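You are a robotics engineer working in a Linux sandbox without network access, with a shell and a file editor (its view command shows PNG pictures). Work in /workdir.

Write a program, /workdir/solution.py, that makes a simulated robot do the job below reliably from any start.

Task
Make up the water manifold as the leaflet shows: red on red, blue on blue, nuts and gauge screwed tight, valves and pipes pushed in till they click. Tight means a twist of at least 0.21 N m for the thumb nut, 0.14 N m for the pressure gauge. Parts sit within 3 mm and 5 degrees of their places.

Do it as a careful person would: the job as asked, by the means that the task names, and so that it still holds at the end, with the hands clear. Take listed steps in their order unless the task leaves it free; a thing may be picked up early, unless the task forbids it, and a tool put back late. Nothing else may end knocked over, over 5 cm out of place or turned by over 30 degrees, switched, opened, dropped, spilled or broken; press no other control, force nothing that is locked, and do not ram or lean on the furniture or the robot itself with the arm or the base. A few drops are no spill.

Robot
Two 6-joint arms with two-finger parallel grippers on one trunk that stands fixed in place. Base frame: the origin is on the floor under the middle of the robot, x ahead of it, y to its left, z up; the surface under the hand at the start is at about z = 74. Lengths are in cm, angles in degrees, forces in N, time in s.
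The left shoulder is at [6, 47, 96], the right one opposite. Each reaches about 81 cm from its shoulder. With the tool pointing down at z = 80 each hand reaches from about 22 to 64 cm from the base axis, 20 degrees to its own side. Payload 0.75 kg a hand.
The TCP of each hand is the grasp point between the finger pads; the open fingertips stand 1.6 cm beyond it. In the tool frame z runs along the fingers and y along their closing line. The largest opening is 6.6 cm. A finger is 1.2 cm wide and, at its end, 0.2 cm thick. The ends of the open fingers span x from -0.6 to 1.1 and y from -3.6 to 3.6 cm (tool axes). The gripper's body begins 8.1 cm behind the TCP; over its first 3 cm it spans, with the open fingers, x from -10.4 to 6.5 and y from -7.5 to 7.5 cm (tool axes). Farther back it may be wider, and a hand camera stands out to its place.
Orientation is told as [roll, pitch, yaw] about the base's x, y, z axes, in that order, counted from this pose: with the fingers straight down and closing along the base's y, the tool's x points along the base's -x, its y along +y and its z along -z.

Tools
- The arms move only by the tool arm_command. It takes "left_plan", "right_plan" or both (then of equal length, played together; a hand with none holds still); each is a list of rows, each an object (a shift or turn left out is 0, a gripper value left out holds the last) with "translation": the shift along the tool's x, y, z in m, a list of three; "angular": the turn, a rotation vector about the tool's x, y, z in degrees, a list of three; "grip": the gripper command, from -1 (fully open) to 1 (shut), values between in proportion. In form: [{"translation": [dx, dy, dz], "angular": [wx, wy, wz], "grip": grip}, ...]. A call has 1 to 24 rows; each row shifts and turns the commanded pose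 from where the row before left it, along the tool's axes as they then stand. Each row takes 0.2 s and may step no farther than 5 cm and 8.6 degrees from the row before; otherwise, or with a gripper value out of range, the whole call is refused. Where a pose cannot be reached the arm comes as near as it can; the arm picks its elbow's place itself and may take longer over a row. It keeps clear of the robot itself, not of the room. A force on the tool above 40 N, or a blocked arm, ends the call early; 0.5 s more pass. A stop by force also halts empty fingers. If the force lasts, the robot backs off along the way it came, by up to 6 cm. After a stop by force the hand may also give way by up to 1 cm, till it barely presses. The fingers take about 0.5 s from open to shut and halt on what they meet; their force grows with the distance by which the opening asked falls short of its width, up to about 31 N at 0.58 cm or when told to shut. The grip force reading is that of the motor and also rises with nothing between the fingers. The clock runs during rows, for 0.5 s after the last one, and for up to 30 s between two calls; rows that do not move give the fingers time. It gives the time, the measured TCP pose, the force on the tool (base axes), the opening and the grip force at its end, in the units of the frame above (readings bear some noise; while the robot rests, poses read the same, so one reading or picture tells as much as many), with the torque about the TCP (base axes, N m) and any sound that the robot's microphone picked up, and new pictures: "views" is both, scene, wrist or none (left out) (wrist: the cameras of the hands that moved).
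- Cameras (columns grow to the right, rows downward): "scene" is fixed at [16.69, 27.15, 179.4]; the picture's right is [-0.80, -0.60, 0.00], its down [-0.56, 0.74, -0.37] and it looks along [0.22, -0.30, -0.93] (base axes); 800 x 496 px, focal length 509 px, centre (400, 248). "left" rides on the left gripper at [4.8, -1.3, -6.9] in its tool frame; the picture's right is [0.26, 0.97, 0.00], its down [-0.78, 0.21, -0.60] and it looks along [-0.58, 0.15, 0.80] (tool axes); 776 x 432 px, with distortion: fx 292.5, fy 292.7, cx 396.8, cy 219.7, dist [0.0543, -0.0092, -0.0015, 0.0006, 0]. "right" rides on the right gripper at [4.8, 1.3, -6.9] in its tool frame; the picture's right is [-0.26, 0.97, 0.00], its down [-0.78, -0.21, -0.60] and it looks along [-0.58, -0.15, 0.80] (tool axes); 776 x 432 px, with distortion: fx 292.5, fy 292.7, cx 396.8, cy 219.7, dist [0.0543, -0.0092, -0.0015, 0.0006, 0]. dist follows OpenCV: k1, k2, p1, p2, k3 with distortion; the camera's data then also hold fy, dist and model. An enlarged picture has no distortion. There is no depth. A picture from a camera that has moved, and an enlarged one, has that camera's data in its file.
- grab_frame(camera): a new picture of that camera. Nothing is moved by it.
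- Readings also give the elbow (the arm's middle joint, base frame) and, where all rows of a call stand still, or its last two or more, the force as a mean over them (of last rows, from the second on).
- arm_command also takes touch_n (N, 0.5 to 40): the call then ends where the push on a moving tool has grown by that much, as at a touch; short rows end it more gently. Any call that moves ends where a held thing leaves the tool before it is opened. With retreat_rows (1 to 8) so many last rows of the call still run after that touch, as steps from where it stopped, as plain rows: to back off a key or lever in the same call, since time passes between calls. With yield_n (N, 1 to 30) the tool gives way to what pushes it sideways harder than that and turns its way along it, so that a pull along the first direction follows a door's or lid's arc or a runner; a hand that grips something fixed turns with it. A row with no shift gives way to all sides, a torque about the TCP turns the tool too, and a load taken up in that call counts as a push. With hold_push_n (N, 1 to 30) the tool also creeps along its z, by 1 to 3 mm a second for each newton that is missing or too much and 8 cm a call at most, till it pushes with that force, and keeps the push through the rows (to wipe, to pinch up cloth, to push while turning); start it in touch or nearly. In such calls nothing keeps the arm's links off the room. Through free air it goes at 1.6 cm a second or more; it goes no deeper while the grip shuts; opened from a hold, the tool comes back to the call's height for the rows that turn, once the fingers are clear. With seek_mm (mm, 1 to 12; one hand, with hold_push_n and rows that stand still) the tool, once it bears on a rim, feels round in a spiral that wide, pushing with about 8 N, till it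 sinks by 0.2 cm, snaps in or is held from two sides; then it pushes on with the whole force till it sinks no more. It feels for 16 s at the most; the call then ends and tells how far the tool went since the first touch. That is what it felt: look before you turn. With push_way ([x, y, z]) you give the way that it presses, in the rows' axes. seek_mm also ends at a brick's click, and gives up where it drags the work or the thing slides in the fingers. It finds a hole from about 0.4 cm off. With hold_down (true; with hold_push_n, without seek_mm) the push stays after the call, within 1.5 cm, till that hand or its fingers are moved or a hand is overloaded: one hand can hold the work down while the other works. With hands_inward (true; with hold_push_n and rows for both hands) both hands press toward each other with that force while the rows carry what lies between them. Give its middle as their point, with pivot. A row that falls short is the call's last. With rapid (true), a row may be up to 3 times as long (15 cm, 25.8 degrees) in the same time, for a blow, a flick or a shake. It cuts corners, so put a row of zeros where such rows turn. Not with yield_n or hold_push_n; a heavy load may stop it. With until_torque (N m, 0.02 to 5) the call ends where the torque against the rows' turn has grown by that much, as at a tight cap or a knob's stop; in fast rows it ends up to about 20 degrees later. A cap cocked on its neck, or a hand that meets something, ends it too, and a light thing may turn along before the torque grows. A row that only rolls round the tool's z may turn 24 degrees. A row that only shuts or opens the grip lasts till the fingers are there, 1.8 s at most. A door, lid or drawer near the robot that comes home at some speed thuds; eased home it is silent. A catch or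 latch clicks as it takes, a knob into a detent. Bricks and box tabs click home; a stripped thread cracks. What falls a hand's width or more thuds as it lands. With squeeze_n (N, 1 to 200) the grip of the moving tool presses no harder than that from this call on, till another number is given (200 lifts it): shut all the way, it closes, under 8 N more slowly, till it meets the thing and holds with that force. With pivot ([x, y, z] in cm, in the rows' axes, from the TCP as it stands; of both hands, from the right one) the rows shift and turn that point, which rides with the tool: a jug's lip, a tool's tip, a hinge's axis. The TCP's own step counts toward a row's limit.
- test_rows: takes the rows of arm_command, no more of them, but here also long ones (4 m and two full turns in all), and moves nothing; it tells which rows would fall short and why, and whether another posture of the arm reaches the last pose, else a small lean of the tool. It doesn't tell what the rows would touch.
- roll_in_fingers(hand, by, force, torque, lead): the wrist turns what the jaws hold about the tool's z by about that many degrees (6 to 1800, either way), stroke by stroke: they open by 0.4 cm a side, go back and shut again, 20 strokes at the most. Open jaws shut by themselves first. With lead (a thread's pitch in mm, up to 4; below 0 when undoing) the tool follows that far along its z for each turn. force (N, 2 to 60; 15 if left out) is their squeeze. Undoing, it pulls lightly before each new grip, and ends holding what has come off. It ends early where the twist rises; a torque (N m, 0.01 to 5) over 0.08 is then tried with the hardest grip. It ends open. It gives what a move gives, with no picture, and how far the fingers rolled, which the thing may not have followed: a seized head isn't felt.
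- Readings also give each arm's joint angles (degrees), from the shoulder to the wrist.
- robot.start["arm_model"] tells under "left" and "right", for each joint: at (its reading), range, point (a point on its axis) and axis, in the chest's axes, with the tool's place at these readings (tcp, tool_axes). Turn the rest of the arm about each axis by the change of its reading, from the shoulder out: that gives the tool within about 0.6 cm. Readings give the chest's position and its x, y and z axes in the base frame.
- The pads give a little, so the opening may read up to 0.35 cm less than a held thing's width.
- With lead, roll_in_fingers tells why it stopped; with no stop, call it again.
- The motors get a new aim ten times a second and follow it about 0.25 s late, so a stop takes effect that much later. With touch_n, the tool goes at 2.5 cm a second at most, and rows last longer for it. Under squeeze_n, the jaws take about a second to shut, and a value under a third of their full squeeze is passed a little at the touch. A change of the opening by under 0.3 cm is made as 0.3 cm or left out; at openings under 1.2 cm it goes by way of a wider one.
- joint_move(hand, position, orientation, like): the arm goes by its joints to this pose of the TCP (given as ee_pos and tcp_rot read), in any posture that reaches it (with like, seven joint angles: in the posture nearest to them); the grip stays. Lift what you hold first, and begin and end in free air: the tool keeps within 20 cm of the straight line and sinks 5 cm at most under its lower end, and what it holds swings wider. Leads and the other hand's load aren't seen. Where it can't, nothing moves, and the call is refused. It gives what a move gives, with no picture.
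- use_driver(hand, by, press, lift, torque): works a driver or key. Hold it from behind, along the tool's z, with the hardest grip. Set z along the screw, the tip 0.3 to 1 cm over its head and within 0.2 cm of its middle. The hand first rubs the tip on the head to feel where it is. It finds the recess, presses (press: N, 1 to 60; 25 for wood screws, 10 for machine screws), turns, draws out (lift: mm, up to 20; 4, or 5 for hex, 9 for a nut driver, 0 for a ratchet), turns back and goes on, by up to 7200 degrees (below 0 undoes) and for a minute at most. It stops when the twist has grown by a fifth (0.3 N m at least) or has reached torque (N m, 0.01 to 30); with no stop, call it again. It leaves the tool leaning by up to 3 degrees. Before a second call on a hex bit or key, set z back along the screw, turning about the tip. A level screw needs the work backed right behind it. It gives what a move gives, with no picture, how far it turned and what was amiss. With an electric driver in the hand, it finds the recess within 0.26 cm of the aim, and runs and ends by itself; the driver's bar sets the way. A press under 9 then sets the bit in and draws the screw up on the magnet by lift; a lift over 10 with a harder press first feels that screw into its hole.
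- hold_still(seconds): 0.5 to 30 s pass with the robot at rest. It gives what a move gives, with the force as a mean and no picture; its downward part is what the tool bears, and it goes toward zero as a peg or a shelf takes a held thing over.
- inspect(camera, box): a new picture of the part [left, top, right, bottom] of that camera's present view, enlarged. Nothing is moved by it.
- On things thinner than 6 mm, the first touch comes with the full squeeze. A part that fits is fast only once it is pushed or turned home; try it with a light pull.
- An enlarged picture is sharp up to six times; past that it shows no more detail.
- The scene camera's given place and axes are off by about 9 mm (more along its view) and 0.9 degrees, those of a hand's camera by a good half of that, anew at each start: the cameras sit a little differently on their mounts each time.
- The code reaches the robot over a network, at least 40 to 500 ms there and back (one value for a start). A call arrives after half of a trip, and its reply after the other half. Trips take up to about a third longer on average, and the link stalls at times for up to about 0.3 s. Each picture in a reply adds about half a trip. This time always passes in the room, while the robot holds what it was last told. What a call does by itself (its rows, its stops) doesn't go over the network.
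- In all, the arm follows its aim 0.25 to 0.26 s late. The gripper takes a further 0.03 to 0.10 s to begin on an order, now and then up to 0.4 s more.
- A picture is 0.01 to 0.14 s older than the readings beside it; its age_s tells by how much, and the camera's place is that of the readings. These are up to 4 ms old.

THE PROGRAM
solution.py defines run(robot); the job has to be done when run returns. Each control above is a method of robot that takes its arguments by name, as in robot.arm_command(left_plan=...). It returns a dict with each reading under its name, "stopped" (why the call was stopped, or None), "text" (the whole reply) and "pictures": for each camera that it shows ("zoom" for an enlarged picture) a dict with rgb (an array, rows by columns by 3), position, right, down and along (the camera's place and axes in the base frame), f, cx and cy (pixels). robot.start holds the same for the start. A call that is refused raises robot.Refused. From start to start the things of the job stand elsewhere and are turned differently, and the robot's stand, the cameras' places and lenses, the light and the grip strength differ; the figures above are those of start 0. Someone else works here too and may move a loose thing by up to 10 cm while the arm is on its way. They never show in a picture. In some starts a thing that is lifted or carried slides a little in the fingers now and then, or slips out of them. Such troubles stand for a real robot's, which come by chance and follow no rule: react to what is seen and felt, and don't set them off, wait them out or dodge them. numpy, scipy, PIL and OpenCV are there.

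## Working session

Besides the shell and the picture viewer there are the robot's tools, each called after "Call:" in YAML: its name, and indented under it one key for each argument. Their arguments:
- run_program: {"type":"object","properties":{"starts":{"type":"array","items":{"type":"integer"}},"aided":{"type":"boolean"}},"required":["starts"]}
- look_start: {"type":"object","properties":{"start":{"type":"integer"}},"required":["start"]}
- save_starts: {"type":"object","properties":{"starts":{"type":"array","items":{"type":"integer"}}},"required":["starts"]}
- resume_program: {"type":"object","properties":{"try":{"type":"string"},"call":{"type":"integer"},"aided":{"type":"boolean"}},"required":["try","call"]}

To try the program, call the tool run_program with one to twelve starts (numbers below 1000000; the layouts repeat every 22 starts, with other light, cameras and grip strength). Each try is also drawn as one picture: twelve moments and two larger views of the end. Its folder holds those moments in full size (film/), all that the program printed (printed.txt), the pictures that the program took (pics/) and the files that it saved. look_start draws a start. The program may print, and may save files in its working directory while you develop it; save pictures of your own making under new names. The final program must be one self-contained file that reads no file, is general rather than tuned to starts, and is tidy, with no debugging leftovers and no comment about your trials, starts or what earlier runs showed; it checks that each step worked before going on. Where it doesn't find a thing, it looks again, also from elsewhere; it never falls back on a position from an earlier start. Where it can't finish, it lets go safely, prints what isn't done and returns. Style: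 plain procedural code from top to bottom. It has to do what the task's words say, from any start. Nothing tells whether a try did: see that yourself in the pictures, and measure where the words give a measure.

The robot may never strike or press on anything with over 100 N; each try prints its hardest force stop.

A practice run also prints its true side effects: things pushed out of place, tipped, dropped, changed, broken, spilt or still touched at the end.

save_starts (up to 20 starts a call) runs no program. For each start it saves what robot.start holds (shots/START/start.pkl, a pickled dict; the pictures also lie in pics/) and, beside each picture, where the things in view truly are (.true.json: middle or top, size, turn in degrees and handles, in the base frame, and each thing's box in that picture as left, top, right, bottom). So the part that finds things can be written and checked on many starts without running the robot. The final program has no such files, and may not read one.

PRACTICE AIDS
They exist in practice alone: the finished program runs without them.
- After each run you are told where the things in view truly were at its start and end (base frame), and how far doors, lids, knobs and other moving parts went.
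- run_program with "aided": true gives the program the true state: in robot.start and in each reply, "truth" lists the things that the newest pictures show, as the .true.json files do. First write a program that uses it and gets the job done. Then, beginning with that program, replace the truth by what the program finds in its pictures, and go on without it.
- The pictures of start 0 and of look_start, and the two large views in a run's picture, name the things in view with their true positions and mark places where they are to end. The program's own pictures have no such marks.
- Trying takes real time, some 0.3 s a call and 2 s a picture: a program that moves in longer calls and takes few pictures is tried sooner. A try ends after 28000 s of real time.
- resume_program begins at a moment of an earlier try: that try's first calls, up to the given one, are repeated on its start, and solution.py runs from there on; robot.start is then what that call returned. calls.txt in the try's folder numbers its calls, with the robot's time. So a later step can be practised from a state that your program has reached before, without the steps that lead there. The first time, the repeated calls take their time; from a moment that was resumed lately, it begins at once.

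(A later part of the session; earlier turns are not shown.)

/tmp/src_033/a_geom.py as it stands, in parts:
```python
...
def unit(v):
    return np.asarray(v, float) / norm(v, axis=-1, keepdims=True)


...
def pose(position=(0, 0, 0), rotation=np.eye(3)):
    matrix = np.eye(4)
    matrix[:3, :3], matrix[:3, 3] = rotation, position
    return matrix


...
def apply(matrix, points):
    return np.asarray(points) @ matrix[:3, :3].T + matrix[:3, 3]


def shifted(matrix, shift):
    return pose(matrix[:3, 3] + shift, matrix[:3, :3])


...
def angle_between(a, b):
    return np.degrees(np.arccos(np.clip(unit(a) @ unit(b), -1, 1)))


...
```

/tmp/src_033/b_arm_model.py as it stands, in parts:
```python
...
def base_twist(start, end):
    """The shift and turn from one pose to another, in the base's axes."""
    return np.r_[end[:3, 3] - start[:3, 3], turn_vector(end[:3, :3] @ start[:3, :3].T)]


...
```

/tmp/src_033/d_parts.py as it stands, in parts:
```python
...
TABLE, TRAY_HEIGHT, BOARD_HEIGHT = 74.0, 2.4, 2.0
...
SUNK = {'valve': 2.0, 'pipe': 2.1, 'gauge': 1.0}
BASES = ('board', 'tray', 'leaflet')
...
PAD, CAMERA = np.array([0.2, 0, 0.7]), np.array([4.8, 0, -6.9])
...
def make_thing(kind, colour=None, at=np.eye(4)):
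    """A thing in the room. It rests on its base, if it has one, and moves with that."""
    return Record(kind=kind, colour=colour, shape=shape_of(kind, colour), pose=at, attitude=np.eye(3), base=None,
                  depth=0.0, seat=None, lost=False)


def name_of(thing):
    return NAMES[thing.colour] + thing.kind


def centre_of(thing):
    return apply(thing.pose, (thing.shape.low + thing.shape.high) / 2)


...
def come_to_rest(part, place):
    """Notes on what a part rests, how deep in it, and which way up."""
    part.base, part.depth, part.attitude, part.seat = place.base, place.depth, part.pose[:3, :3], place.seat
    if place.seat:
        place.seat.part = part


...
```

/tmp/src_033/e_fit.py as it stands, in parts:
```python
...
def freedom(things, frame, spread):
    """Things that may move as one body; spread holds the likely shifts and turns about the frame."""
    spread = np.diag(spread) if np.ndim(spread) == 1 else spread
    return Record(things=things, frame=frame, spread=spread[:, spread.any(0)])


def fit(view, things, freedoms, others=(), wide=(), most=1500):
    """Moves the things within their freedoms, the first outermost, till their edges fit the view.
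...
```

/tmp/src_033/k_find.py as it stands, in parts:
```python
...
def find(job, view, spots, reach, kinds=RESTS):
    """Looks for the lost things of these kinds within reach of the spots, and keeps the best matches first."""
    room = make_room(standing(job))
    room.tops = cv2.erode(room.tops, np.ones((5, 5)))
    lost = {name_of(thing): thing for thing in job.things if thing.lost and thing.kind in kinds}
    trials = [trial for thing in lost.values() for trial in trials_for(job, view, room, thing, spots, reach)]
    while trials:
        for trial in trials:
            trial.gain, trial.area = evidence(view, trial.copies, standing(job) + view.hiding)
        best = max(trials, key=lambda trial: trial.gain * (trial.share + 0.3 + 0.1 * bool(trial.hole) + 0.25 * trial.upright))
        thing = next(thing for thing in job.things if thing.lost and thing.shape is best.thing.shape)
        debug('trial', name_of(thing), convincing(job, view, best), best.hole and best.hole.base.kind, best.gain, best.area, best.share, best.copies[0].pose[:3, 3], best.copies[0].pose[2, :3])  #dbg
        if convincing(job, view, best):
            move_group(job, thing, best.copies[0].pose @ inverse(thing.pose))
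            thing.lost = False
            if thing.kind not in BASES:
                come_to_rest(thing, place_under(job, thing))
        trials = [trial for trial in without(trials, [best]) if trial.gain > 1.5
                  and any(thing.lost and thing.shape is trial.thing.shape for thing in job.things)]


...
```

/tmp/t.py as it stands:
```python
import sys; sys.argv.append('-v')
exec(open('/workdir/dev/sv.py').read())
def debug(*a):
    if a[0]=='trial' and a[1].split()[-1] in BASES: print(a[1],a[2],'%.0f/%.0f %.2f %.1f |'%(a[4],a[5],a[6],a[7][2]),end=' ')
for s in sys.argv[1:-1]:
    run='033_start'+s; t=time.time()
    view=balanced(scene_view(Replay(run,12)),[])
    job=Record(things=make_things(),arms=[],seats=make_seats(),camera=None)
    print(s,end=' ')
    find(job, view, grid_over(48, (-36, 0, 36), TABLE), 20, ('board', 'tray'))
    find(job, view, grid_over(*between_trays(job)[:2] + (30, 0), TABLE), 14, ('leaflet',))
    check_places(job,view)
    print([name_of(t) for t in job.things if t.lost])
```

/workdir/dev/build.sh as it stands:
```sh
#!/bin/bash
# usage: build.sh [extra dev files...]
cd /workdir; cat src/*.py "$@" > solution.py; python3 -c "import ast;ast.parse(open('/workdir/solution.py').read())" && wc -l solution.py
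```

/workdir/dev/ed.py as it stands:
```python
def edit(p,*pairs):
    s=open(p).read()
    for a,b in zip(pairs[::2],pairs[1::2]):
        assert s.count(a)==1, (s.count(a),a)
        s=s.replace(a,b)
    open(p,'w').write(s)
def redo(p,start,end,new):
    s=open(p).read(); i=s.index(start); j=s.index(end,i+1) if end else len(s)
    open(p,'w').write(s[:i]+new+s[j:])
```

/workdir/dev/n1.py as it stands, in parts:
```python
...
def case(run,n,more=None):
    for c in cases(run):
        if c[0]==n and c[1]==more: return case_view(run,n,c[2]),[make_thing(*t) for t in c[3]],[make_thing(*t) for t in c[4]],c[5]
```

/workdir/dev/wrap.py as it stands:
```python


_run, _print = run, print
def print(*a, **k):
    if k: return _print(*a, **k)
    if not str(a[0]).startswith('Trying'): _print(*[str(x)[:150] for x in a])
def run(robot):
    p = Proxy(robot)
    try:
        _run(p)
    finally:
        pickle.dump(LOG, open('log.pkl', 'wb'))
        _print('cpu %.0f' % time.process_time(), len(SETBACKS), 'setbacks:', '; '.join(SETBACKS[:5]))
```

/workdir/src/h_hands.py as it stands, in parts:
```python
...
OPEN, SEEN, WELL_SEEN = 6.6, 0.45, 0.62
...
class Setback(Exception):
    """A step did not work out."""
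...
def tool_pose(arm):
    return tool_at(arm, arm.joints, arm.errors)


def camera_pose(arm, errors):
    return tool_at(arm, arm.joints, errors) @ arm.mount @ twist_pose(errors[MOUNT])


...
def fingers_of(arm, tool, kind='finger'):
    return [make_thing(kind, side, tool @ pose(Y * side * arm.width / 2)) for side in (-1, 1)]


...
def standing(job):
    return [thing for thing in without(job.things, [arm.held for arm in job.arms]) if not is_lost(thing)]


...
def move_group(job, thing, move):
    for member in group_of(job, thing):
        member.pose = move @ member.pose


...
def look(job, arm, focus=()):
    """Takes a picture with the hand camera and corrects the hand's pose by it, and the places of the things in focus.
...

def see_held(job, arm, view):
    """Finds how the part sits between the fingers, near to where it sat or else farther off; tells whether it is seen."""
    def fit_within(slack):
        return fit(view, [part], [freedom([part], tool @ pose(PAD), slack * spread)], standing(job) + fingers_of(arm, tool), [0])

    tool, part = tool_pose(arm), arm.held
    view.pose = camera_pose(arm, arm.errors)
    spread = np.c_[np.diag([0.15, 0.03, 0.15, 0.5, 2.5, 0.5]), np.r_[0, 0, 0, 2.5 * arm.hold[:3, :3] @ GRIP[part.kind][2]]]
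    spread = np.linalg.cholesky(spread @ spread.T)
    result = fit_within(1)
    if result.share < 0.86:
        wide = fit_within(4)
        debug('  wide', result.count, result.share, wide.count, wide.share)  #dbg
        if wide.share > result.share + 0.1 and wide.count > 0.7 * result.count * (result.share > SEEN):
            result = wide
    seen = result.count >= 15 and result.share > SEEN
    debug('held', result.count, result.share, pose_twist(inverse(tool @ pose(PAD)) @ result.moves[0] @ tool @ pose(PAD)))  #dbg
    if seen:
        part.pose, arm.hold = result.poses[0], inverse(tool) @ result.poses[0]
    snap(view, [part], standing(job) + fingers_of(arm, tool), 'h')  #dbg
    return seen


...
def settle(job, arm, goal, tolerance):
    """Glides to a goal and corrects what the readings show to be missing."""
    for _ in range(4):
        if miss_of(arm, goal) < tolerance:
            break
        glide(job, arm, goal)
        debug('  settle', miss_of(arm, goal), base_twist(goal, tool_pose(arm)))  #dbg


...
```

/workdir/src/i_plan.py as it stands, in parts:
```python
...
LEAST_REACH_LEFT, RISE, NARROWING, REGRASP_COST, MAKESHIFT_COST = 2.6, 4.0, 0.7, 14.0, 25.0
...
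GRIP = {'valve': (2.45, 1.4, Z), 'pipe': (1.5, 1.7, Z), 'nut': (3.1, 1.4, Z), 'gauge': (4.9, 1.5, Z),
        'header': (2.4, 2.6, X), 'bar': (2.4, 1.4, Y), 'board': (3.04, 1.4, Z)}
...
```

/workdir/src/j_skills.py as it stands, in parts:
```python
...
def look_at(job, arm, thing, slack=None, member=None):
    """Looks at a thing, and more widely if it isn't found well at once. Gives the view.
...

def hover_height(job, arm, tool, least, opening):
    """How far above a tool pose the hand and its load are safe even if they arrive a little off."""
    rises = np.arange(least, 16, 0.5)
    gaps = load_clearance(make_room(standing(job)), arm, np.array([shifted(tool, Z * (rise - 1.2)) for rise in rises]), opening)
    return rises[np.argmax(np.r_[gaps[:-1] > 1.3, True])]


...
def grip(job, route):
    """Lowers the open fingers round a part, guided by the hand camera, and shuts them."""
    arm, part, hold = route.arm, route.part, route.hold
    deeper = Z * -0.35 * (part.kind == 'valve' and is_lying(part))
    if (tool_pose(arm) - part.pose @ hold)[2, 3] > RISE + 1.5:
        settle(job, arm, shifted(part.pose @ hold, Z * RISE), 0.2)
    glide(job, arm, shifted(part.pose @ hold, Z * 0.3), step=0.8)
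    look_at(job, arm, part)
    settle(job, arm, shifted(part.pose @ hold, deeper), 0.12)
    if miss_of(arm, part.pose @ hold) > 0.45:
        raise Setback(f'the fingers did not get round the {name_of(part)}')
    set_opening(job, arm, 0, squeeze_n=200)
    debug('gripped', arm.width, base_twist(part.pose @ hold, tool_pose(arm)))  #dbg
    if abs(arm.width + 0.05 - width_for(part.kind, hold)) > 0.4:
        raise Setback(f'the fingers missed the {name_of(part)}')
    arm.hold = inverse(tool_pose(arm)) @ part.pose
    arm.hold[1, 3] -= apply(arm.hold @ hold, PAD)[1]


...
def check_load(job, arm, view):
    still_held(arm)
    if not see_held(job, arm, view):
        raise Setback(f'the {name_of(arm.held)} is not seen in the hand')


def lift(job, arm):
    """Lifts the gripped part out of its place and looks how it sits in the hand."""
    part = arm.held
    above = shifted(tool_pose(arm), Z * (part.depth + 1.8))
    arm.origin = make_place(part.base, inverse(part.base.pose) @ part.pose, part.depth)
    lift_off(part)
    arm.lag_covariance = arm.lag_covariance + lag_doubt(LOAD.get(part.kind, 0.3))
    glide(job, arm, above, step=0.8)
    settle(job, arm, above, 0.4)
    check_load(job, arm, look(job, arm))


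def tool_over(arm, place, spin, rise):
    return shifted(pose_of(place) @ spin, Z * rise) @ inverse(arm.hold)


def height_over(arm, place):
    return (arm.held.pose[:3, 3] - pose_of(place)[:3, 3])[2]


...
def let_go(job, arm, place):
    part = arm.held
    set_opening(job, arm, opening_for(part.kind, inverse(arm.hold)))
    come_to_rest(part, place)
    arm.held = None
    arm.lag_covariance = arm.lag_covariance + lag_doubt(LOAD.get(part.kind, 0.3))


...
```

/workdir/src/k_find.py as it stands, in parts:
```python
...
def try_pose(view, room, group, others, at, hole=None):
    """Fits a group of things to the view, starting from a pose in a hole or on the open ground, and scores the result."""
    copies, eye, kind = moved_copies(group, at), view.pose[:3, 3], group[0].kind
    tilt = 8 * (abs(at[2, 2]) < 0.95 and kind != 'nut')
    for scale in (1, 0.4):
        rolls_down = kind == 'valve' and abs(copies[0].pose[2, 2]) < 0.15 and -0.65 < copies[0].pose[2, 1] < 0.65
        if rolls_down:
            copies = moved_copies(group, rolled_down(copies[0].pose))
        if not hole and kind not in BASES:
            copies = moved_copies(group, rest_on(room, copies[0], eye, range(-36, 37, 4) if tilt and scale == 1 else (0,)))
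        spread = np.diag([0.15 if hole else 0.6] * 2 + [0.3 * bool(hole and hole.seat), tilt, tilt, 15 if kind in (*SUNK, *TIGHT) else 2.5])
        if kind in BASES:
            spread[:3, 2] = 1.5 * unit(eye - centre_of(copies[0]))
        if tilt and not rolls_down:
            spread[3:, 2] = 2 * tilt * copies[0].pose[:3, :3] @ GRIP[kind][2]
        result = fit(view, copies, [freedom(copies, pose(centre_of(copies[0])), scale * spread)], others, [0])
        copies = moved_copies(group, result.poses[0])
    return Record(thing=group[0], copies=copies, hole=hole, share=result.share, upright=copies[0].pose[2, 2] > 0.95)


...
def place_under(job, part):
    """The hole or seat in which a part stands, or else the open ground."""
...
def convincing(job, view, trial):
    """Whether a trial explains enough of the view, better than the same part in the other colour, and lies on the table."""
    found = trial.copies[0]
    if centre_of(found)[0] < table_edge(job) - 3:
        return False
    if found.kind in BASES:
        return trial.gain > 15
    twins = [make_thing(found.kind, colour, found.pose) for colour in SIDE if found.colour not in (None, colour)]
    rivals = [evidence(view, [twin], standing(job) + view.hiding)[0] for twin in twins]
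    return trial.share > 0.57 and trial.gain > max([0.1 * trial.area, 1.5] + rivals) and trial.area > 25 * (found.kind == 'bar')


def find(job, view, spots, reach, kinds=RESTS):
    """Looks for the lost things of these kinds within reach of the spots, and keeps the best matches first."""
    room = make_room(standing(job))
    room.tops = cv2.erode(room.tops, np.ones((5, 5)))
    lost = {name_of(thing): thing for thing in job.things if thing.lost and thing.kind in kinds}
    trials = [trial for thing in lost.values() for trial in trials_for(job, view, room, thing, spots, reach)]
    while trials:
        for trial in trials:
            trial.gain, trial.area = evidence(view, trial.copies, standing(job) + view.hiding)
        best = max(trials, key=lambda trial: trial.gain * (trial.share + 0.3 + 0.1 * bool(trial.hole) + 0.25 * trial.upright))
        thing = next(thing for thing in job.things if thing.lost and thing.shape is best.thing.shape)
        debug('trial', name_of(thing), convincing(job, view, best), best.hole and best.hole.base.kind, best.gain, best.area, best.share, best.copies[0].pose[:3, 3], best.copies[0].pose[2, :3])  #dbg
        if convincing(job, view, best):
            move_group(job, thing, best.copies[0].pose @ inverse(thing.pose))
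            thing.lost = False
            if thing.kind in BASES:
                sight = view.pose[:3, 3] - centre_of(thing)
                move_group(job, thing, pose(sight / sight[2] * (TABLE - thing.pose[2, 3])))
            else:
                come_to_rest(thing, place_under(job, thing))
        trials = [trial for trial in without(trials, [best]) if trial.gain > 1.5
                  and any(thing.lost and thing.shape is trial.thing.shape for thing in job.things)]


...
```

View /workdir/view/a.png

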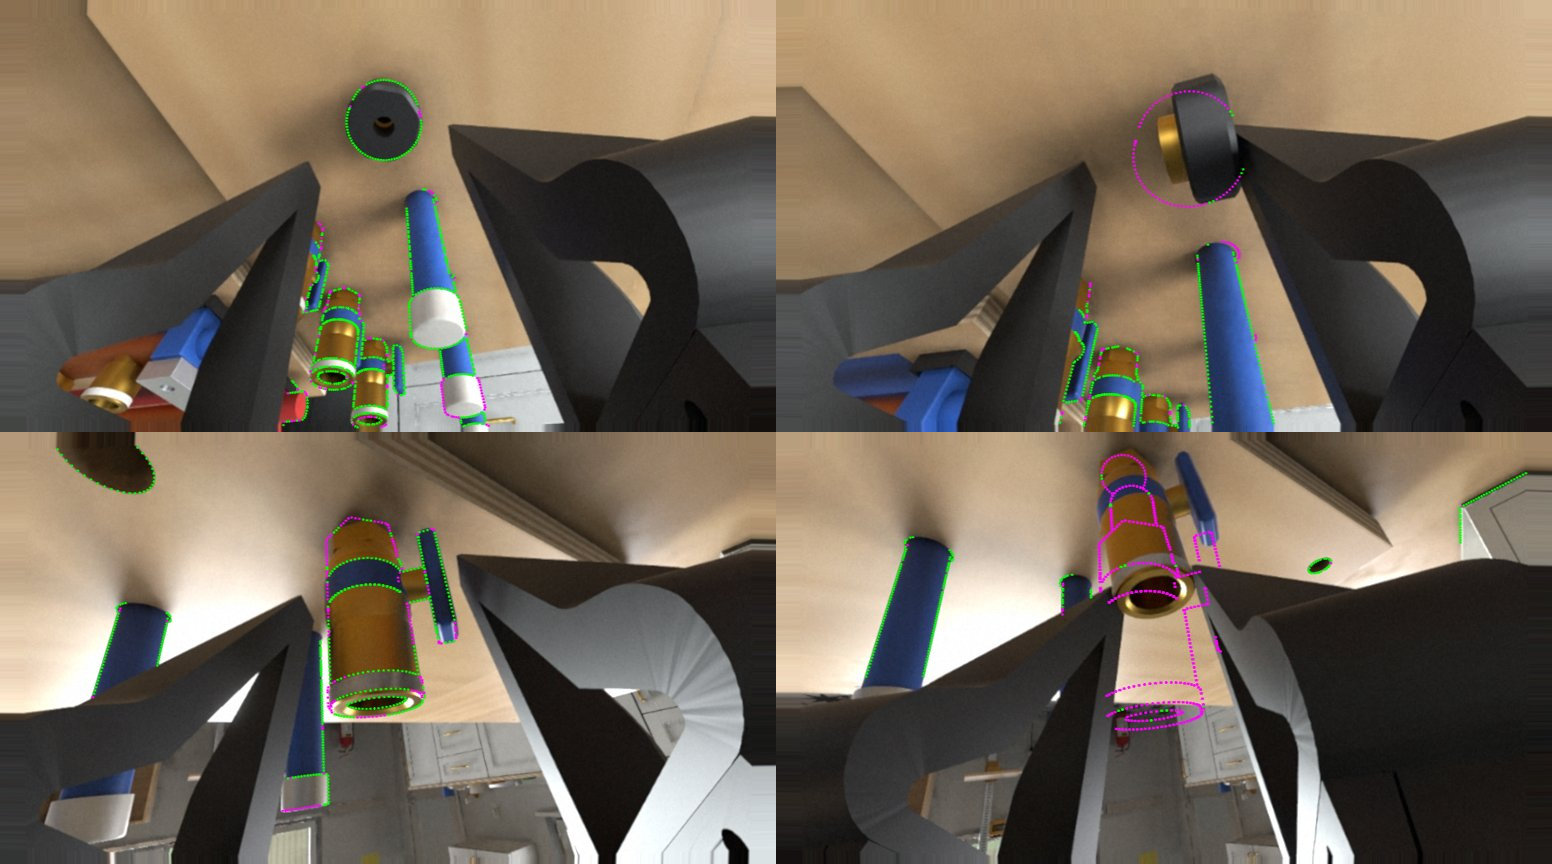

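```bash
cd /workdir && cat > /tmp/e.py <<'EOF'
exec(open('dev/ed.py').read())
edit('src/k_find.py',
"""            if thing.kind in BASES:
                sight = view.pose[:3, 3] - centre_of(thing)
                move_group(job, thing, pose(sight / sight[2] * (TABLE - thing.pose[2, 3])))
            else:
                come_to_rest(thing, place_under(job, thing))
""","""            if thing.kind not in BASES:
                come_to_rest(thing, place_under(job, thing))
""",
"""        if kind in BASES:
            spread[:3, 2] = 1.5 * unit(eye - centre_of(copies[0]))
""","",
"        return trial.gain > 15\n","        return trial.gain > 15 or found.kind == 'tray'\n",
"if trial.gain > 1.5\n","if (trial.gain > 1.5 or trial.thing.kind == 'tray')\n")
edit('src/j_skills.py',
"""    for _ in range(4):
        look_at(job, arm, part)
        if part.kind == 'header'""","""    for _ in range(4):
        if in_sight(arm, apply(arm.target, PAD)):
            look_at(job, arm, part)
        else:
            look(job, arm)
        if part.kind == 'header'""",
"""        settle(job, arm, shifted(part.pose @ hold, Z * RISE), 0.2)
""","""        settle(job, arm, shifted(part.pose @ hold, Z * RISE), 0.2)
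        if in_sight(arm, apply(part.pose @ hold, PAD)):
            look_at(job, arm, part)
            settle(job, arm, shifted(part.pose @ hold, Z * RISE), 0.25)
""",
"def hover_height(","""def in_sight(arm, point):
    camera = camera_pose(arm, arm.errors)
    return angle_between(point - camera[:3, 3], camera[:3, 2]) < 32


def hover_height(""")
redo('src/h_hands.py',"def see_held(","    seen = result.count",'''def see_held(job, arm, view):
    """Finds how the part sits between the fingers: as it sat, farther off, or slid down. Tells whether it is seen."""
    def fit_within(slack, drop):
        copy = [make_thing(part.kind, part.colour, shifted(part.pose, Z * -drop))]
        return fit(view, copy, [freedom(copy, tool @ pose(PAD), slack * spread)], standing(job) + fingers_of(arm, tool), [0])

    tool, part = tool_pose(arm), arm.held
    view.pose = camera_pose(arm, arm.errors)
    spread = np.c_[np.diag([0.15, 0.03, 0.15, 0.5, 2.5, 0.5]), np.r_[0, 0, 0, 2.5 * arm.hold[:3, :3] @ GRIP[part.kind][2]]]
    spread = np.linalg.cholesky(spread @ spread.T)
    result = fit_within(1, 0)
    for drop, enough, least in ((0, 0.86, 0), (1.3, SEEN, WELL_SEEN), (2.6, SEEN, WELL_SEEN)):
        if result.share < enough and (drop == 0 or part.kind in ('valve', 'pipe')):
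            wide = fit_within(4, drop)
            debug('  wide', drop, result.count, result.share, wide.count, wide.share)  #dbg
            if wide.share > max(result.share + 0.1, least) and wide.count > 0.7 * result.count * (result.share > SEEN):
                result = wide
''')
EOF
python3 /tmp/e.py; cat > /tmp/t2.py <<'EOF'
exec(open('/workdir/dev/n1.py').read())
for run,n in (('033_start62',709),('033_start62',713),('033_start52',844)):
    view,group,others,_=case(run,n,'h'); part=group[0]; tool=others[-1].pose.copy(); tool[:3,3]=(others[-1].pose[:3,3]+others[-2].pose[:3,3])/2
    hold=inverse(tool)@part.pose
    spread = np.c_[np.diag([0.15, 0.03, 0.15, 0.5, 2.5, 0.5]), np.r_[0, 0, 0, 2.5 * hold[:3, :3] @ GRIP[part.kind][2]]]
    spread = np.linalg.cholesky(spread @ spread.T)
    for drop in (0,1.3,2.6):
        copy = [make_thing(part.kind, part.colour, shifted(part.pose, Z * -drop))]
        r=fit(view, copy, [freedom(copy, tool @ pose(PAD), 4 * spread)], others, [0]); print(run,n,drop,r.count,round(r.share,2),base_twist(part.pose,r.poses[0]))
EOF
python3 /tmp/t2.py; bash dev/dl.sh 033_start52 828 850 'lag|check|settle|focus' | cut -c1-170
```

```text
033_start62 709 0 363 0.2 [-0.66  0.89 -0.1   4.17  2.58  3.79]
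033_start62 709 1.3 381 0.76 [-0.24 -0.23 -3.62 -4.18  4.34 -0.77]
033_start62 709 2.6 387 0.79 [-0.24 -0.24 -3.62 -4.27  4.29 -0.81]
033_start62 713 0 325 0.28 [ 0.43 -1.06 -0.71 -7.   -3.2  -0.79]
033_start62 713 1.3 396 0.75 [-0.25 -0.14 -3.57 -0.54  5.42 -0.58]
033_start62 713 2.6 398 0.73 [-0.24 -0.15 -3.57 -0.55  5.39 -0.12]
033_start52 844 0 49 0.12 [-0.19  0.29 -0.02  6.88  4.62 -1.56]
033_start52 844 1.3 50 0.04 [-0.41  0.61 -1.34 10.23  7.27 -1.8 ]
033_start52 844 2.6 43 0.21 [ 0.16 -0.19 -3.17  6.06  4.53 -0.2 ]
#832 1929s look 445 0.92 [ 0.09  0.03  0.08  0.22 -0.35 -0.11]
#836 1935s look 342 0.91 [ 0.03  0.01 -0.01  0.02 -0.14 -0.03]
#839 1940s look 183 0.90 [ 0.01  0.   -0.03  0.   -0.02 -0.01]
#842 1945s gripped 1.45 [ 0.03  0.01 -0.   -0.13 -0.23  0.58]
#844 1948s look 181 0.95 [ 0.03  0.04  0.    0.04 -0.05 -0.01]
#844 1948s held 78 0.14 [-0.1  -0.01 -0.14 -0.05  0.53 -0.05]
#844 1948s held 49 0.12 [-0.4  -0.03 -0.35 -1.43  8.28  0.67]
#844 1948s == SETBACK the blue pipe is not seen in the hand
#848 1956s look 228 0.93 [ 0.04  0.02  0.02 -0.01 -0.08 -0.05]
#848 1956s held 80 0.24 [ 0.05 -0.02 -0.26 -0.33  0.72 -0.27]
#848 1956s held 91 0.79 [-0.01 -0.19 -0.05 -1.03 -0.63 -2.79]
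#848 1956s aim 0.80
#850 1959s look 119 0.90 [-0.    0.01 -0.02  0.03 -0.02 -0.01]
#850 1959s held 90 0.97 [ 0.01  0.   -0.01 -0.02 -0.07 -0.05]
#850 1959s aim 0.19
```

```bash
cd /workdir && cat > /tmp/e.py <<'EOF'
exec(open('dev/ed.py').read())
edit('src/j_skills.py',
"""    check_load(job, arm, look(job, arm))

""","""    check_load(job, arm, look(job, arm))
    if part.kind in SUNK and height_over(arm, arm.origin) < part.depth - 0.8:
        let_go(job, arm, arm.origin)
        raise Setback(f'the {name_of(part)} stayed in its hole')

""")
EOF
python3 /tmp/e.py; sed -i 's/if part.kind in SUNK and height_over(arm, arm.origin) < part.depth - 0.8:/if part.kind in SUNK and part.depth and height_over(arm, arm.origin) < part.depth - 0.8:/' src/j_skills.py; (python3 /tmp/t.py 56 49 48 > /tmp/o1 2>&1 & python3 /tmp/t.py 62 66 223 > /tmp/o2 2>&1; wait); cat /tmp/o1 /tmp/o2; cat src/l_board.py
```

```text
56 board True 253/225 0.48 74.0 | red tray True 112/194 0.50 74.0 | blue tray True 20/266 0.37 74.0 | leaflet True 576/1444 0.50 74.0 | ['red valve', 'gauge']
49 board True 130/234 0.79 74.0 | red tray True 159/265 0.41 74.0 | blue tray True 91/485 0.58 74.0 | leaflet True 806/2098 0.77 74.0 | ['red valve', 'gauge']
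48 board True 286/248 0.67 74.0 | red tray True 174/278 0.53 74.0 | blue tray True 124/503 0.41 74.0 | leaflet True 1019/2591 0.53 74.0 | ['blue valve', 'gauge']
62 board True 317/216 0.56 74.0 | red tray True 124/178 0.53 74.0 | blue tray True 49/246 0.37 74.0 | leaflet True 610/1303 0.58 74.0 | ['blue valve', 'gauge']
66 board True 302/231 0.72 74.0 | red tray True 123/188 0.77 74.0 | blue tray True 53/226 0.42 74.0 | leaflet True 326/1348 0.49 74.0 | ['gauge']
223 board True 312/238 0.89 74.0 | red tray True 180/276 0.75 74.0 | blue tray True 41/406 0.44 74.0 | leaflet True 887/2079 0.81 74.0 | ['bar', 'blue valve', 'blue valve', 'blue pipe', 'gauge']
# ---------------------------------------------------------------- sliding the board into reach

FRICTION_RADIUS, REGRIP_COST, OUT_OF_REACH_COST = 14.0, 9.0, 200.0
POCKETS, BOARD_FEET = grid_over((-STUD_X, STUD_X), (-ROW_Y, ROW_Y), 0), grid_over((-14.7, 14.7), (-8.2, 8.2), 0)
LATTICE = np.array([1.25, 1.25, 5.0])


def board_poses(states):
    return np.array([flat_pose(x, y, TABLE, yaw) for x, y, yaw in states])


def board_clearance(job, poses):
    """The gap between the board and the trays or the table's front, at each of these poses."""
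    corners = spread_out(poses, grid_over((-16.5, 16.5), (-10, 10), 0))
    gaps = [SIDE[tray.colour] * apply(inverse(tray.pose), corners)[..., 1] - 20.2 for tray in of_kind(job, 'tray')]
    return np.min([*gaps, corners[..., 0] - table_edge(job) + 6.5], (0, 2))


def foot_catches(job, starts, ends):
    """Whether a foot of the board that hangs over the table's edge has to come back between these poses."""
    before, after = (spread_out(poses, BOARD_FEET)[..., 0] - table_edge(job) for poses in (starts, ends))
    return ((before < 0.8) & (after > -2.5) & (after > before + 0.3)).any(-1)


def seat_costs(job, seat, poses):
    """How awkward it is to fill a seat, for each of these poses of the board."""
    grasps, part = grasps_of(seat.kind, seat.colour), make_thing(seat.kind, seat.colour)
    clear = own_clearance(part, np.eye(4), grasps.tools) > 0.04
    holds, places = grasps.tools[clear], [make_place(Record(pose=at), seat.at, seat=seat) for at in poses]
    placing = grasps.costs[clear] + [[place_costs(None, arm, part, place, holds).min(0) for arm in job.arms] for place in places]
    picks = [[grasp_costs(None, arm, other, other.pose, grasps.spins[:, None] @ holds).min(0) for arm in job.arms]
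             for other in parts_for(job, seat)]
    fetching = np.min(picks + [np.full(placing.shape[1:], REGRASP_COST * (1.5 if seat.kind in ('valve', 'pipe') else 4))], 0)
    costs = (placing + fetching).min((1, 2))
    return np.minimum(costs + (placing[..., can_screw(holds)].min((1, 2)) if seat.kind in TIGHT else 0), OUT_OF_REACH_COST)


def crowding_costs(job, poses):
    return 5 * np.maximum(2 - board_clearance(job, poses), 0) ** 2


def working_costs(job, poses):
    """How awkward the whole job is, for each of these poses of the board."""
    return 1.5 * sum(seat_costs(job, seat, poses) for seat in job.seats)


def pocket_costs(job, poses):
    """How awkward each pocket is to hold at each of these poses; the hand can lean along the board's y."""
    costs = []
    for arm, lean in product(job.arms, range(-30, 31, 10)):
        wrists = spread_out(poses, POCKETS + Y * HAND_LENGTH * np.sin(np.radians(lean)))
        away = norm((wrists - arm.shoulder)[..., :2], axis=-1)
        costs.append(np.where(away < 56.5, (np.maximum(away - 52, 0) / 2) ** 2 + (lean / 20) ** 2, np.inf))
    return np.min(costs, 0)


def slide_moves(job, poses, shape):
    """The moves between the lattice's poses that a hand on one pocket can make, with taking and leaving it: from, to, costs.

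    The fingers can hardly twist the board, so it has to turn as its friction makes it trail behind the hand.
    """
    cells, awkward, held = np.indices(shape).reshape(3, -1).T, pocket_costs(job, poses), np.arange(len(POCKETS) * len(poses))
    effort = (0.1 + 0.03 * job.doubt) * (1 + awkward / 3 + crowding_costs(job, poses)[:, None])
    levers, free = spread_out(poses, POCKETS) - poses[:, None, :3, 3], len(held) + held % len(poses)
    moves = [(free, held, REGRIP_COST / 2 + np.minimum(awkward.T.ravel(), 1e4)), (held, free, np.full(len(held), REGRIP_COST / 2))]
    for step in [np.array(step) for step in product(range(-2, 3), repeat=3) if any(step)]:
        starts = np.flatnonzero(((cells + step >= 0) & (cells + step < shape))[:, :2].all(1))
        ends = np.ravel_multi_index((cells[starts] + step).T, shape, mode='wrap')
        move = step * LATTICE * (1, 1, np.radians(FRICTION_RADIUS))
        twist = np.abs(move[2] - np.cross(levers[starts] + levers[ends], move)[..., 2] / 2 / FRICTION_RADIUS) / norm(move)
        costs = norm(move) * (effort[starts] + effort[ends]) * (1 + (twist / 0.1) ** 2)
        costs += 3 * foot_catches(job, poses[starts], poses[ends])[:, None]
        row, pocket = np.nonzero((twist < 0.2) & np.isfinite(costs))
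        moves.append((starts[row] + pocket * len(poses), ends[row] + pocket * len(poses), costs[row, pocket]))
    return moves


def plan_slides(job):
    """For a lattice of board poses, held at each pocket or free: the cost left to a good working place, and the next node."""
    corner = table_edge(job), between_trays(job)[1]
    axes = [corner[0] + np.arange(5.5, 38.5, LATTICE[0]), corner[1] + np.arange(-12.5, 13, LATTICE[1]), np.arange(-180, 180, LATTICE[2])]
    states, shape = grid_over(*axes), [len(axis) for axis in axes]
    poses, count = board_poses(states), len(states)
    samples = [corner[0] + np.array([8, 10.5, 13, 15.5]), corner[1] + np.array([-2.5, 0, 2.5]), np.arange(-180, 181, 15)]
    tried = board_poses(grid_over(*samples))
    roomy, costs = board_clearance(job, tried) > -2, np.full(len(tried), 400.0)
    costs[roomy] = working_costs(job, tried[roomy])
    final = interpn(samples, costs.reshape(4, 3, -1), states, bounds_error=False, fill_value=1e4) + crowding_costs(job, poses)
    free, goal = np.arange(count) + len(POCKETS) * count, (len(POCKETS) + 1) * count
    links = slide_moves(job, poses, shape) + [(free, np.full(count, goal), final)]
    starts, ends, weights = map(np.concatenate, zip(*links))
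    left, onward = dijkstra(csr_matrix((weights, (ends, starts)), (goal + 1, goal + 1)), True, goal, return_predecessors=True)
    return Record(states=states, poses=poses, left=left, onward=onward)


def slides_ahead(slides, board, pocket):
    """The cost that is left with a hold on this pocket, the board's way to its place, and the part of it that is for this hold."""
    offsets, count = slides.states - np.r_[board.pose[:2, 3], yaw_of(board.pose)], len(slides.states)
    nodes = [pocket * count + norm(wrap(offsets) / LATTICE, axis=1).argmin()]
    while slides.onward[nodes[-1]] >= 0:
        nodes.append(slides.onward[nodes[-1]])
    layers, cells = np.divmod(np.array(nodes[1:-1], int), count)
    return slides.left[nodes[0]], slides.poses[cells], slides.poses[cells[np.logical_and.accumulate(layers == pocket)]]


def in_the_way(job, board, path):
    """The loose parts that the board would run into."""
    return [thing for thing in standing(job) if thing.kind in RESTS and root_of(thing).kind != 'tray'
            and (np.abs(spread_out(inverse(path), box_corners(thing)))[..., :2] < board.shape.high[:2] + 2.5).all(-1).any()]


def next_slide(job, slides, board):
    """The arm and the hold on a pocket with which to slide the board on; None once that is not worth it."""
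    room, grasps, options = room_without(job, board), grasps_of('board', None), []
    here = (working_costs(job, board.pose[None]) + crowding_costs(job, board.pose[None]))[0]
    for pocket, point in enumerate(POCKETS):
        left, path, stretch = slides_ahead(slides, board, pocket)
        near = norm((grasps.tools[:, :3, 3] - point)[:, :2], axis=1) < 2
        for arm in job.arms * bool(len(stretch) and left + REGRIP_COST / 2 + 8 * job.doubt < here):
            costs = np.array([grasp_costs(None, arm, board, at, grasps.tools[near]) for at in [board.pose, *stretch]])
            totals = np.where(np.logical_and.accumulate(np.isfinite(costs)), np.minimum(costs, 20), 25).mean(0)
            totals += sum(0.15 * grasp_costs(room, arm, board, at, grasps.tools[near]) for at in (board.pose, stretch[0]))
            totals += grasps.costs[near] + job.doubt * job.random.random()
            options.append(Record(cost=left + totals.min(), part=board, arm=arm, hold=grasps.tools[near][totals.argmin()],
                                  spin=np.eye(4), room=room, pocket=pocket, path=path, stretch=stretch))
    best = min(options, key=lambda option: option.cost, default=None)
    say('slide?', board.pose[:2, 3], yaw_of(board.pose), 'here', here, best and (best.arm.name, best.pocket, round(best.cost), best.path[-1][:2, 3], round(yaw_of(best.path[-1]))))  #dbg
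    return best if best and np.isfinite(best.cost) else None


def flattened(at):
    return flat_pose(*at[:2, 3], 0, yaw_of(at))


def drag_board(job, slides, route):
    """Slides the gripped board along its way, a short stretch and a look at a time, as far as this hold serves.

    The gripped end is lifted where a foot might catch on the table's edge.
    """
    arm, board, stretch = route.arm, route.part, route.stretch[:3]
    for _ in range(10):
        hold = flattened(inverse(board.pose) @ tool_pose(arm) @ inverse(route.hold)) @ route.hold
        path = list(takewhile(lambda at: np.isfinite(grasp_costs(route.room, arm, board, at, route.hold[None])[0]), stretch))
        debug('drag', board.pose[:2, 3], yaw_of(board.pose), 'slip', base_twist(route.hold, hold), len(stretch), len(path), arm.width, board_clearance(job, board.pose[None]))  #dbg
        if not path or max(np.divide(gap(hold, route.hold), (0.9, 14))) > 1:
            return
        stations = np.array([board.pose, *path])
        if foot_catches(job, stations[:-1], stations[1:]).any() or job.doubt > 2:
            stations = [board.pose, *(pose(Z * 2.0) @ stations), path[-1]]
        stations = [joints_to_read(arm, at @ hold) for at in stations]
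        reply = follow(job, arm, np.concatenate([np.linspace(a, b, 3)[1:] for a, b in zip(stations, stations[1:])]), free=False)
        board.pose = shifted(flattened(tool_pose(arm) @ inverse(hold)), Z * TABLE)
        look_at(job, arm, board, (0.4, 0.4, 0, 0, 0, 2.5))
        debug('  dragged', base_twist(path[-1], board.pose), joint_lag(arm) - arm.bias)  #dbg
        if reply['short'] or len(stretch) < 2:
            return
        stretch = slides_ahead(slides, board, route.pocket)[2][:3]


def place_board(job):
    """Slides the empty board to where the arms reach it well, after stowing the loose parts that are in its way."""
    board, slides, in_vain = of_kind(job, 'board')[0], plan_slides(job), 0
    for _ in range(24):
        route = next_slide(job, slides, board)
        lying = [part for part in standing(job) if part.kind in SUNK and is_lying(part)]
        blocking = in_the_way(job, board, route.path) if route else []
        if stow(job, without(lying, blocking) + blocking):
            continue
        if blocking:
            raise Setback(f'the {name_of(blocking[0])} is in the way of the board')
        if not route:
            break
        if approach(job, route):
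            before = slides_ahead(slides, board, route.pocket)[0]
            grip(job, route)
            drag_board(job, slides, route)
            open_and_rise(job, route.arm)
            look_at(job, route.arm, board)
            in_vain += slides_ahead(slides, board, route.pocket)[0] > before - 1
            if in_vain == 2:
                raise Setback('the board gets no nearer to its place')
    if any(seat_costs(job, seat, board.pose[None])[0] >= OUT_OF_REACH_COST for seat in job.seats):
        raise Setback('the board did not get within reach')
    job.board_placed, job.doubt = True, 0


def stow(job, parts):
    """Moves the part that is easiest to move into a hole of a tray, or on top of one; tells whether one could be moved."""
    options = []
    for part in parts:
        places = free_holes(job, part) or [place for place in flat_rests(job, room_without(job, part), part) if place.base.kind == 'tray']
        for place in places:
            place.cost += 6 * (part.colour not in (None, place.base.colour))
        options.append((plan_route(job, part, places, True).cost, part, places))
    cost, part, places = min(options, key=lambda option: option[0], default=(np.inf, None, None))
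    if np.isfinite(cost):
        carry(job, [part], places)
    return np.isfinite(cost)
```

```bash
cd /workdir && dev/build.sh dev/aid.py dev/wrap.py && rm -rf /tmp/src_034 && cp -r src /tmp/src_034 && df -h /workdir | tail -1
```

```text
2655 solution.py
/dev/vda        252G   11G   71G  13% /
```

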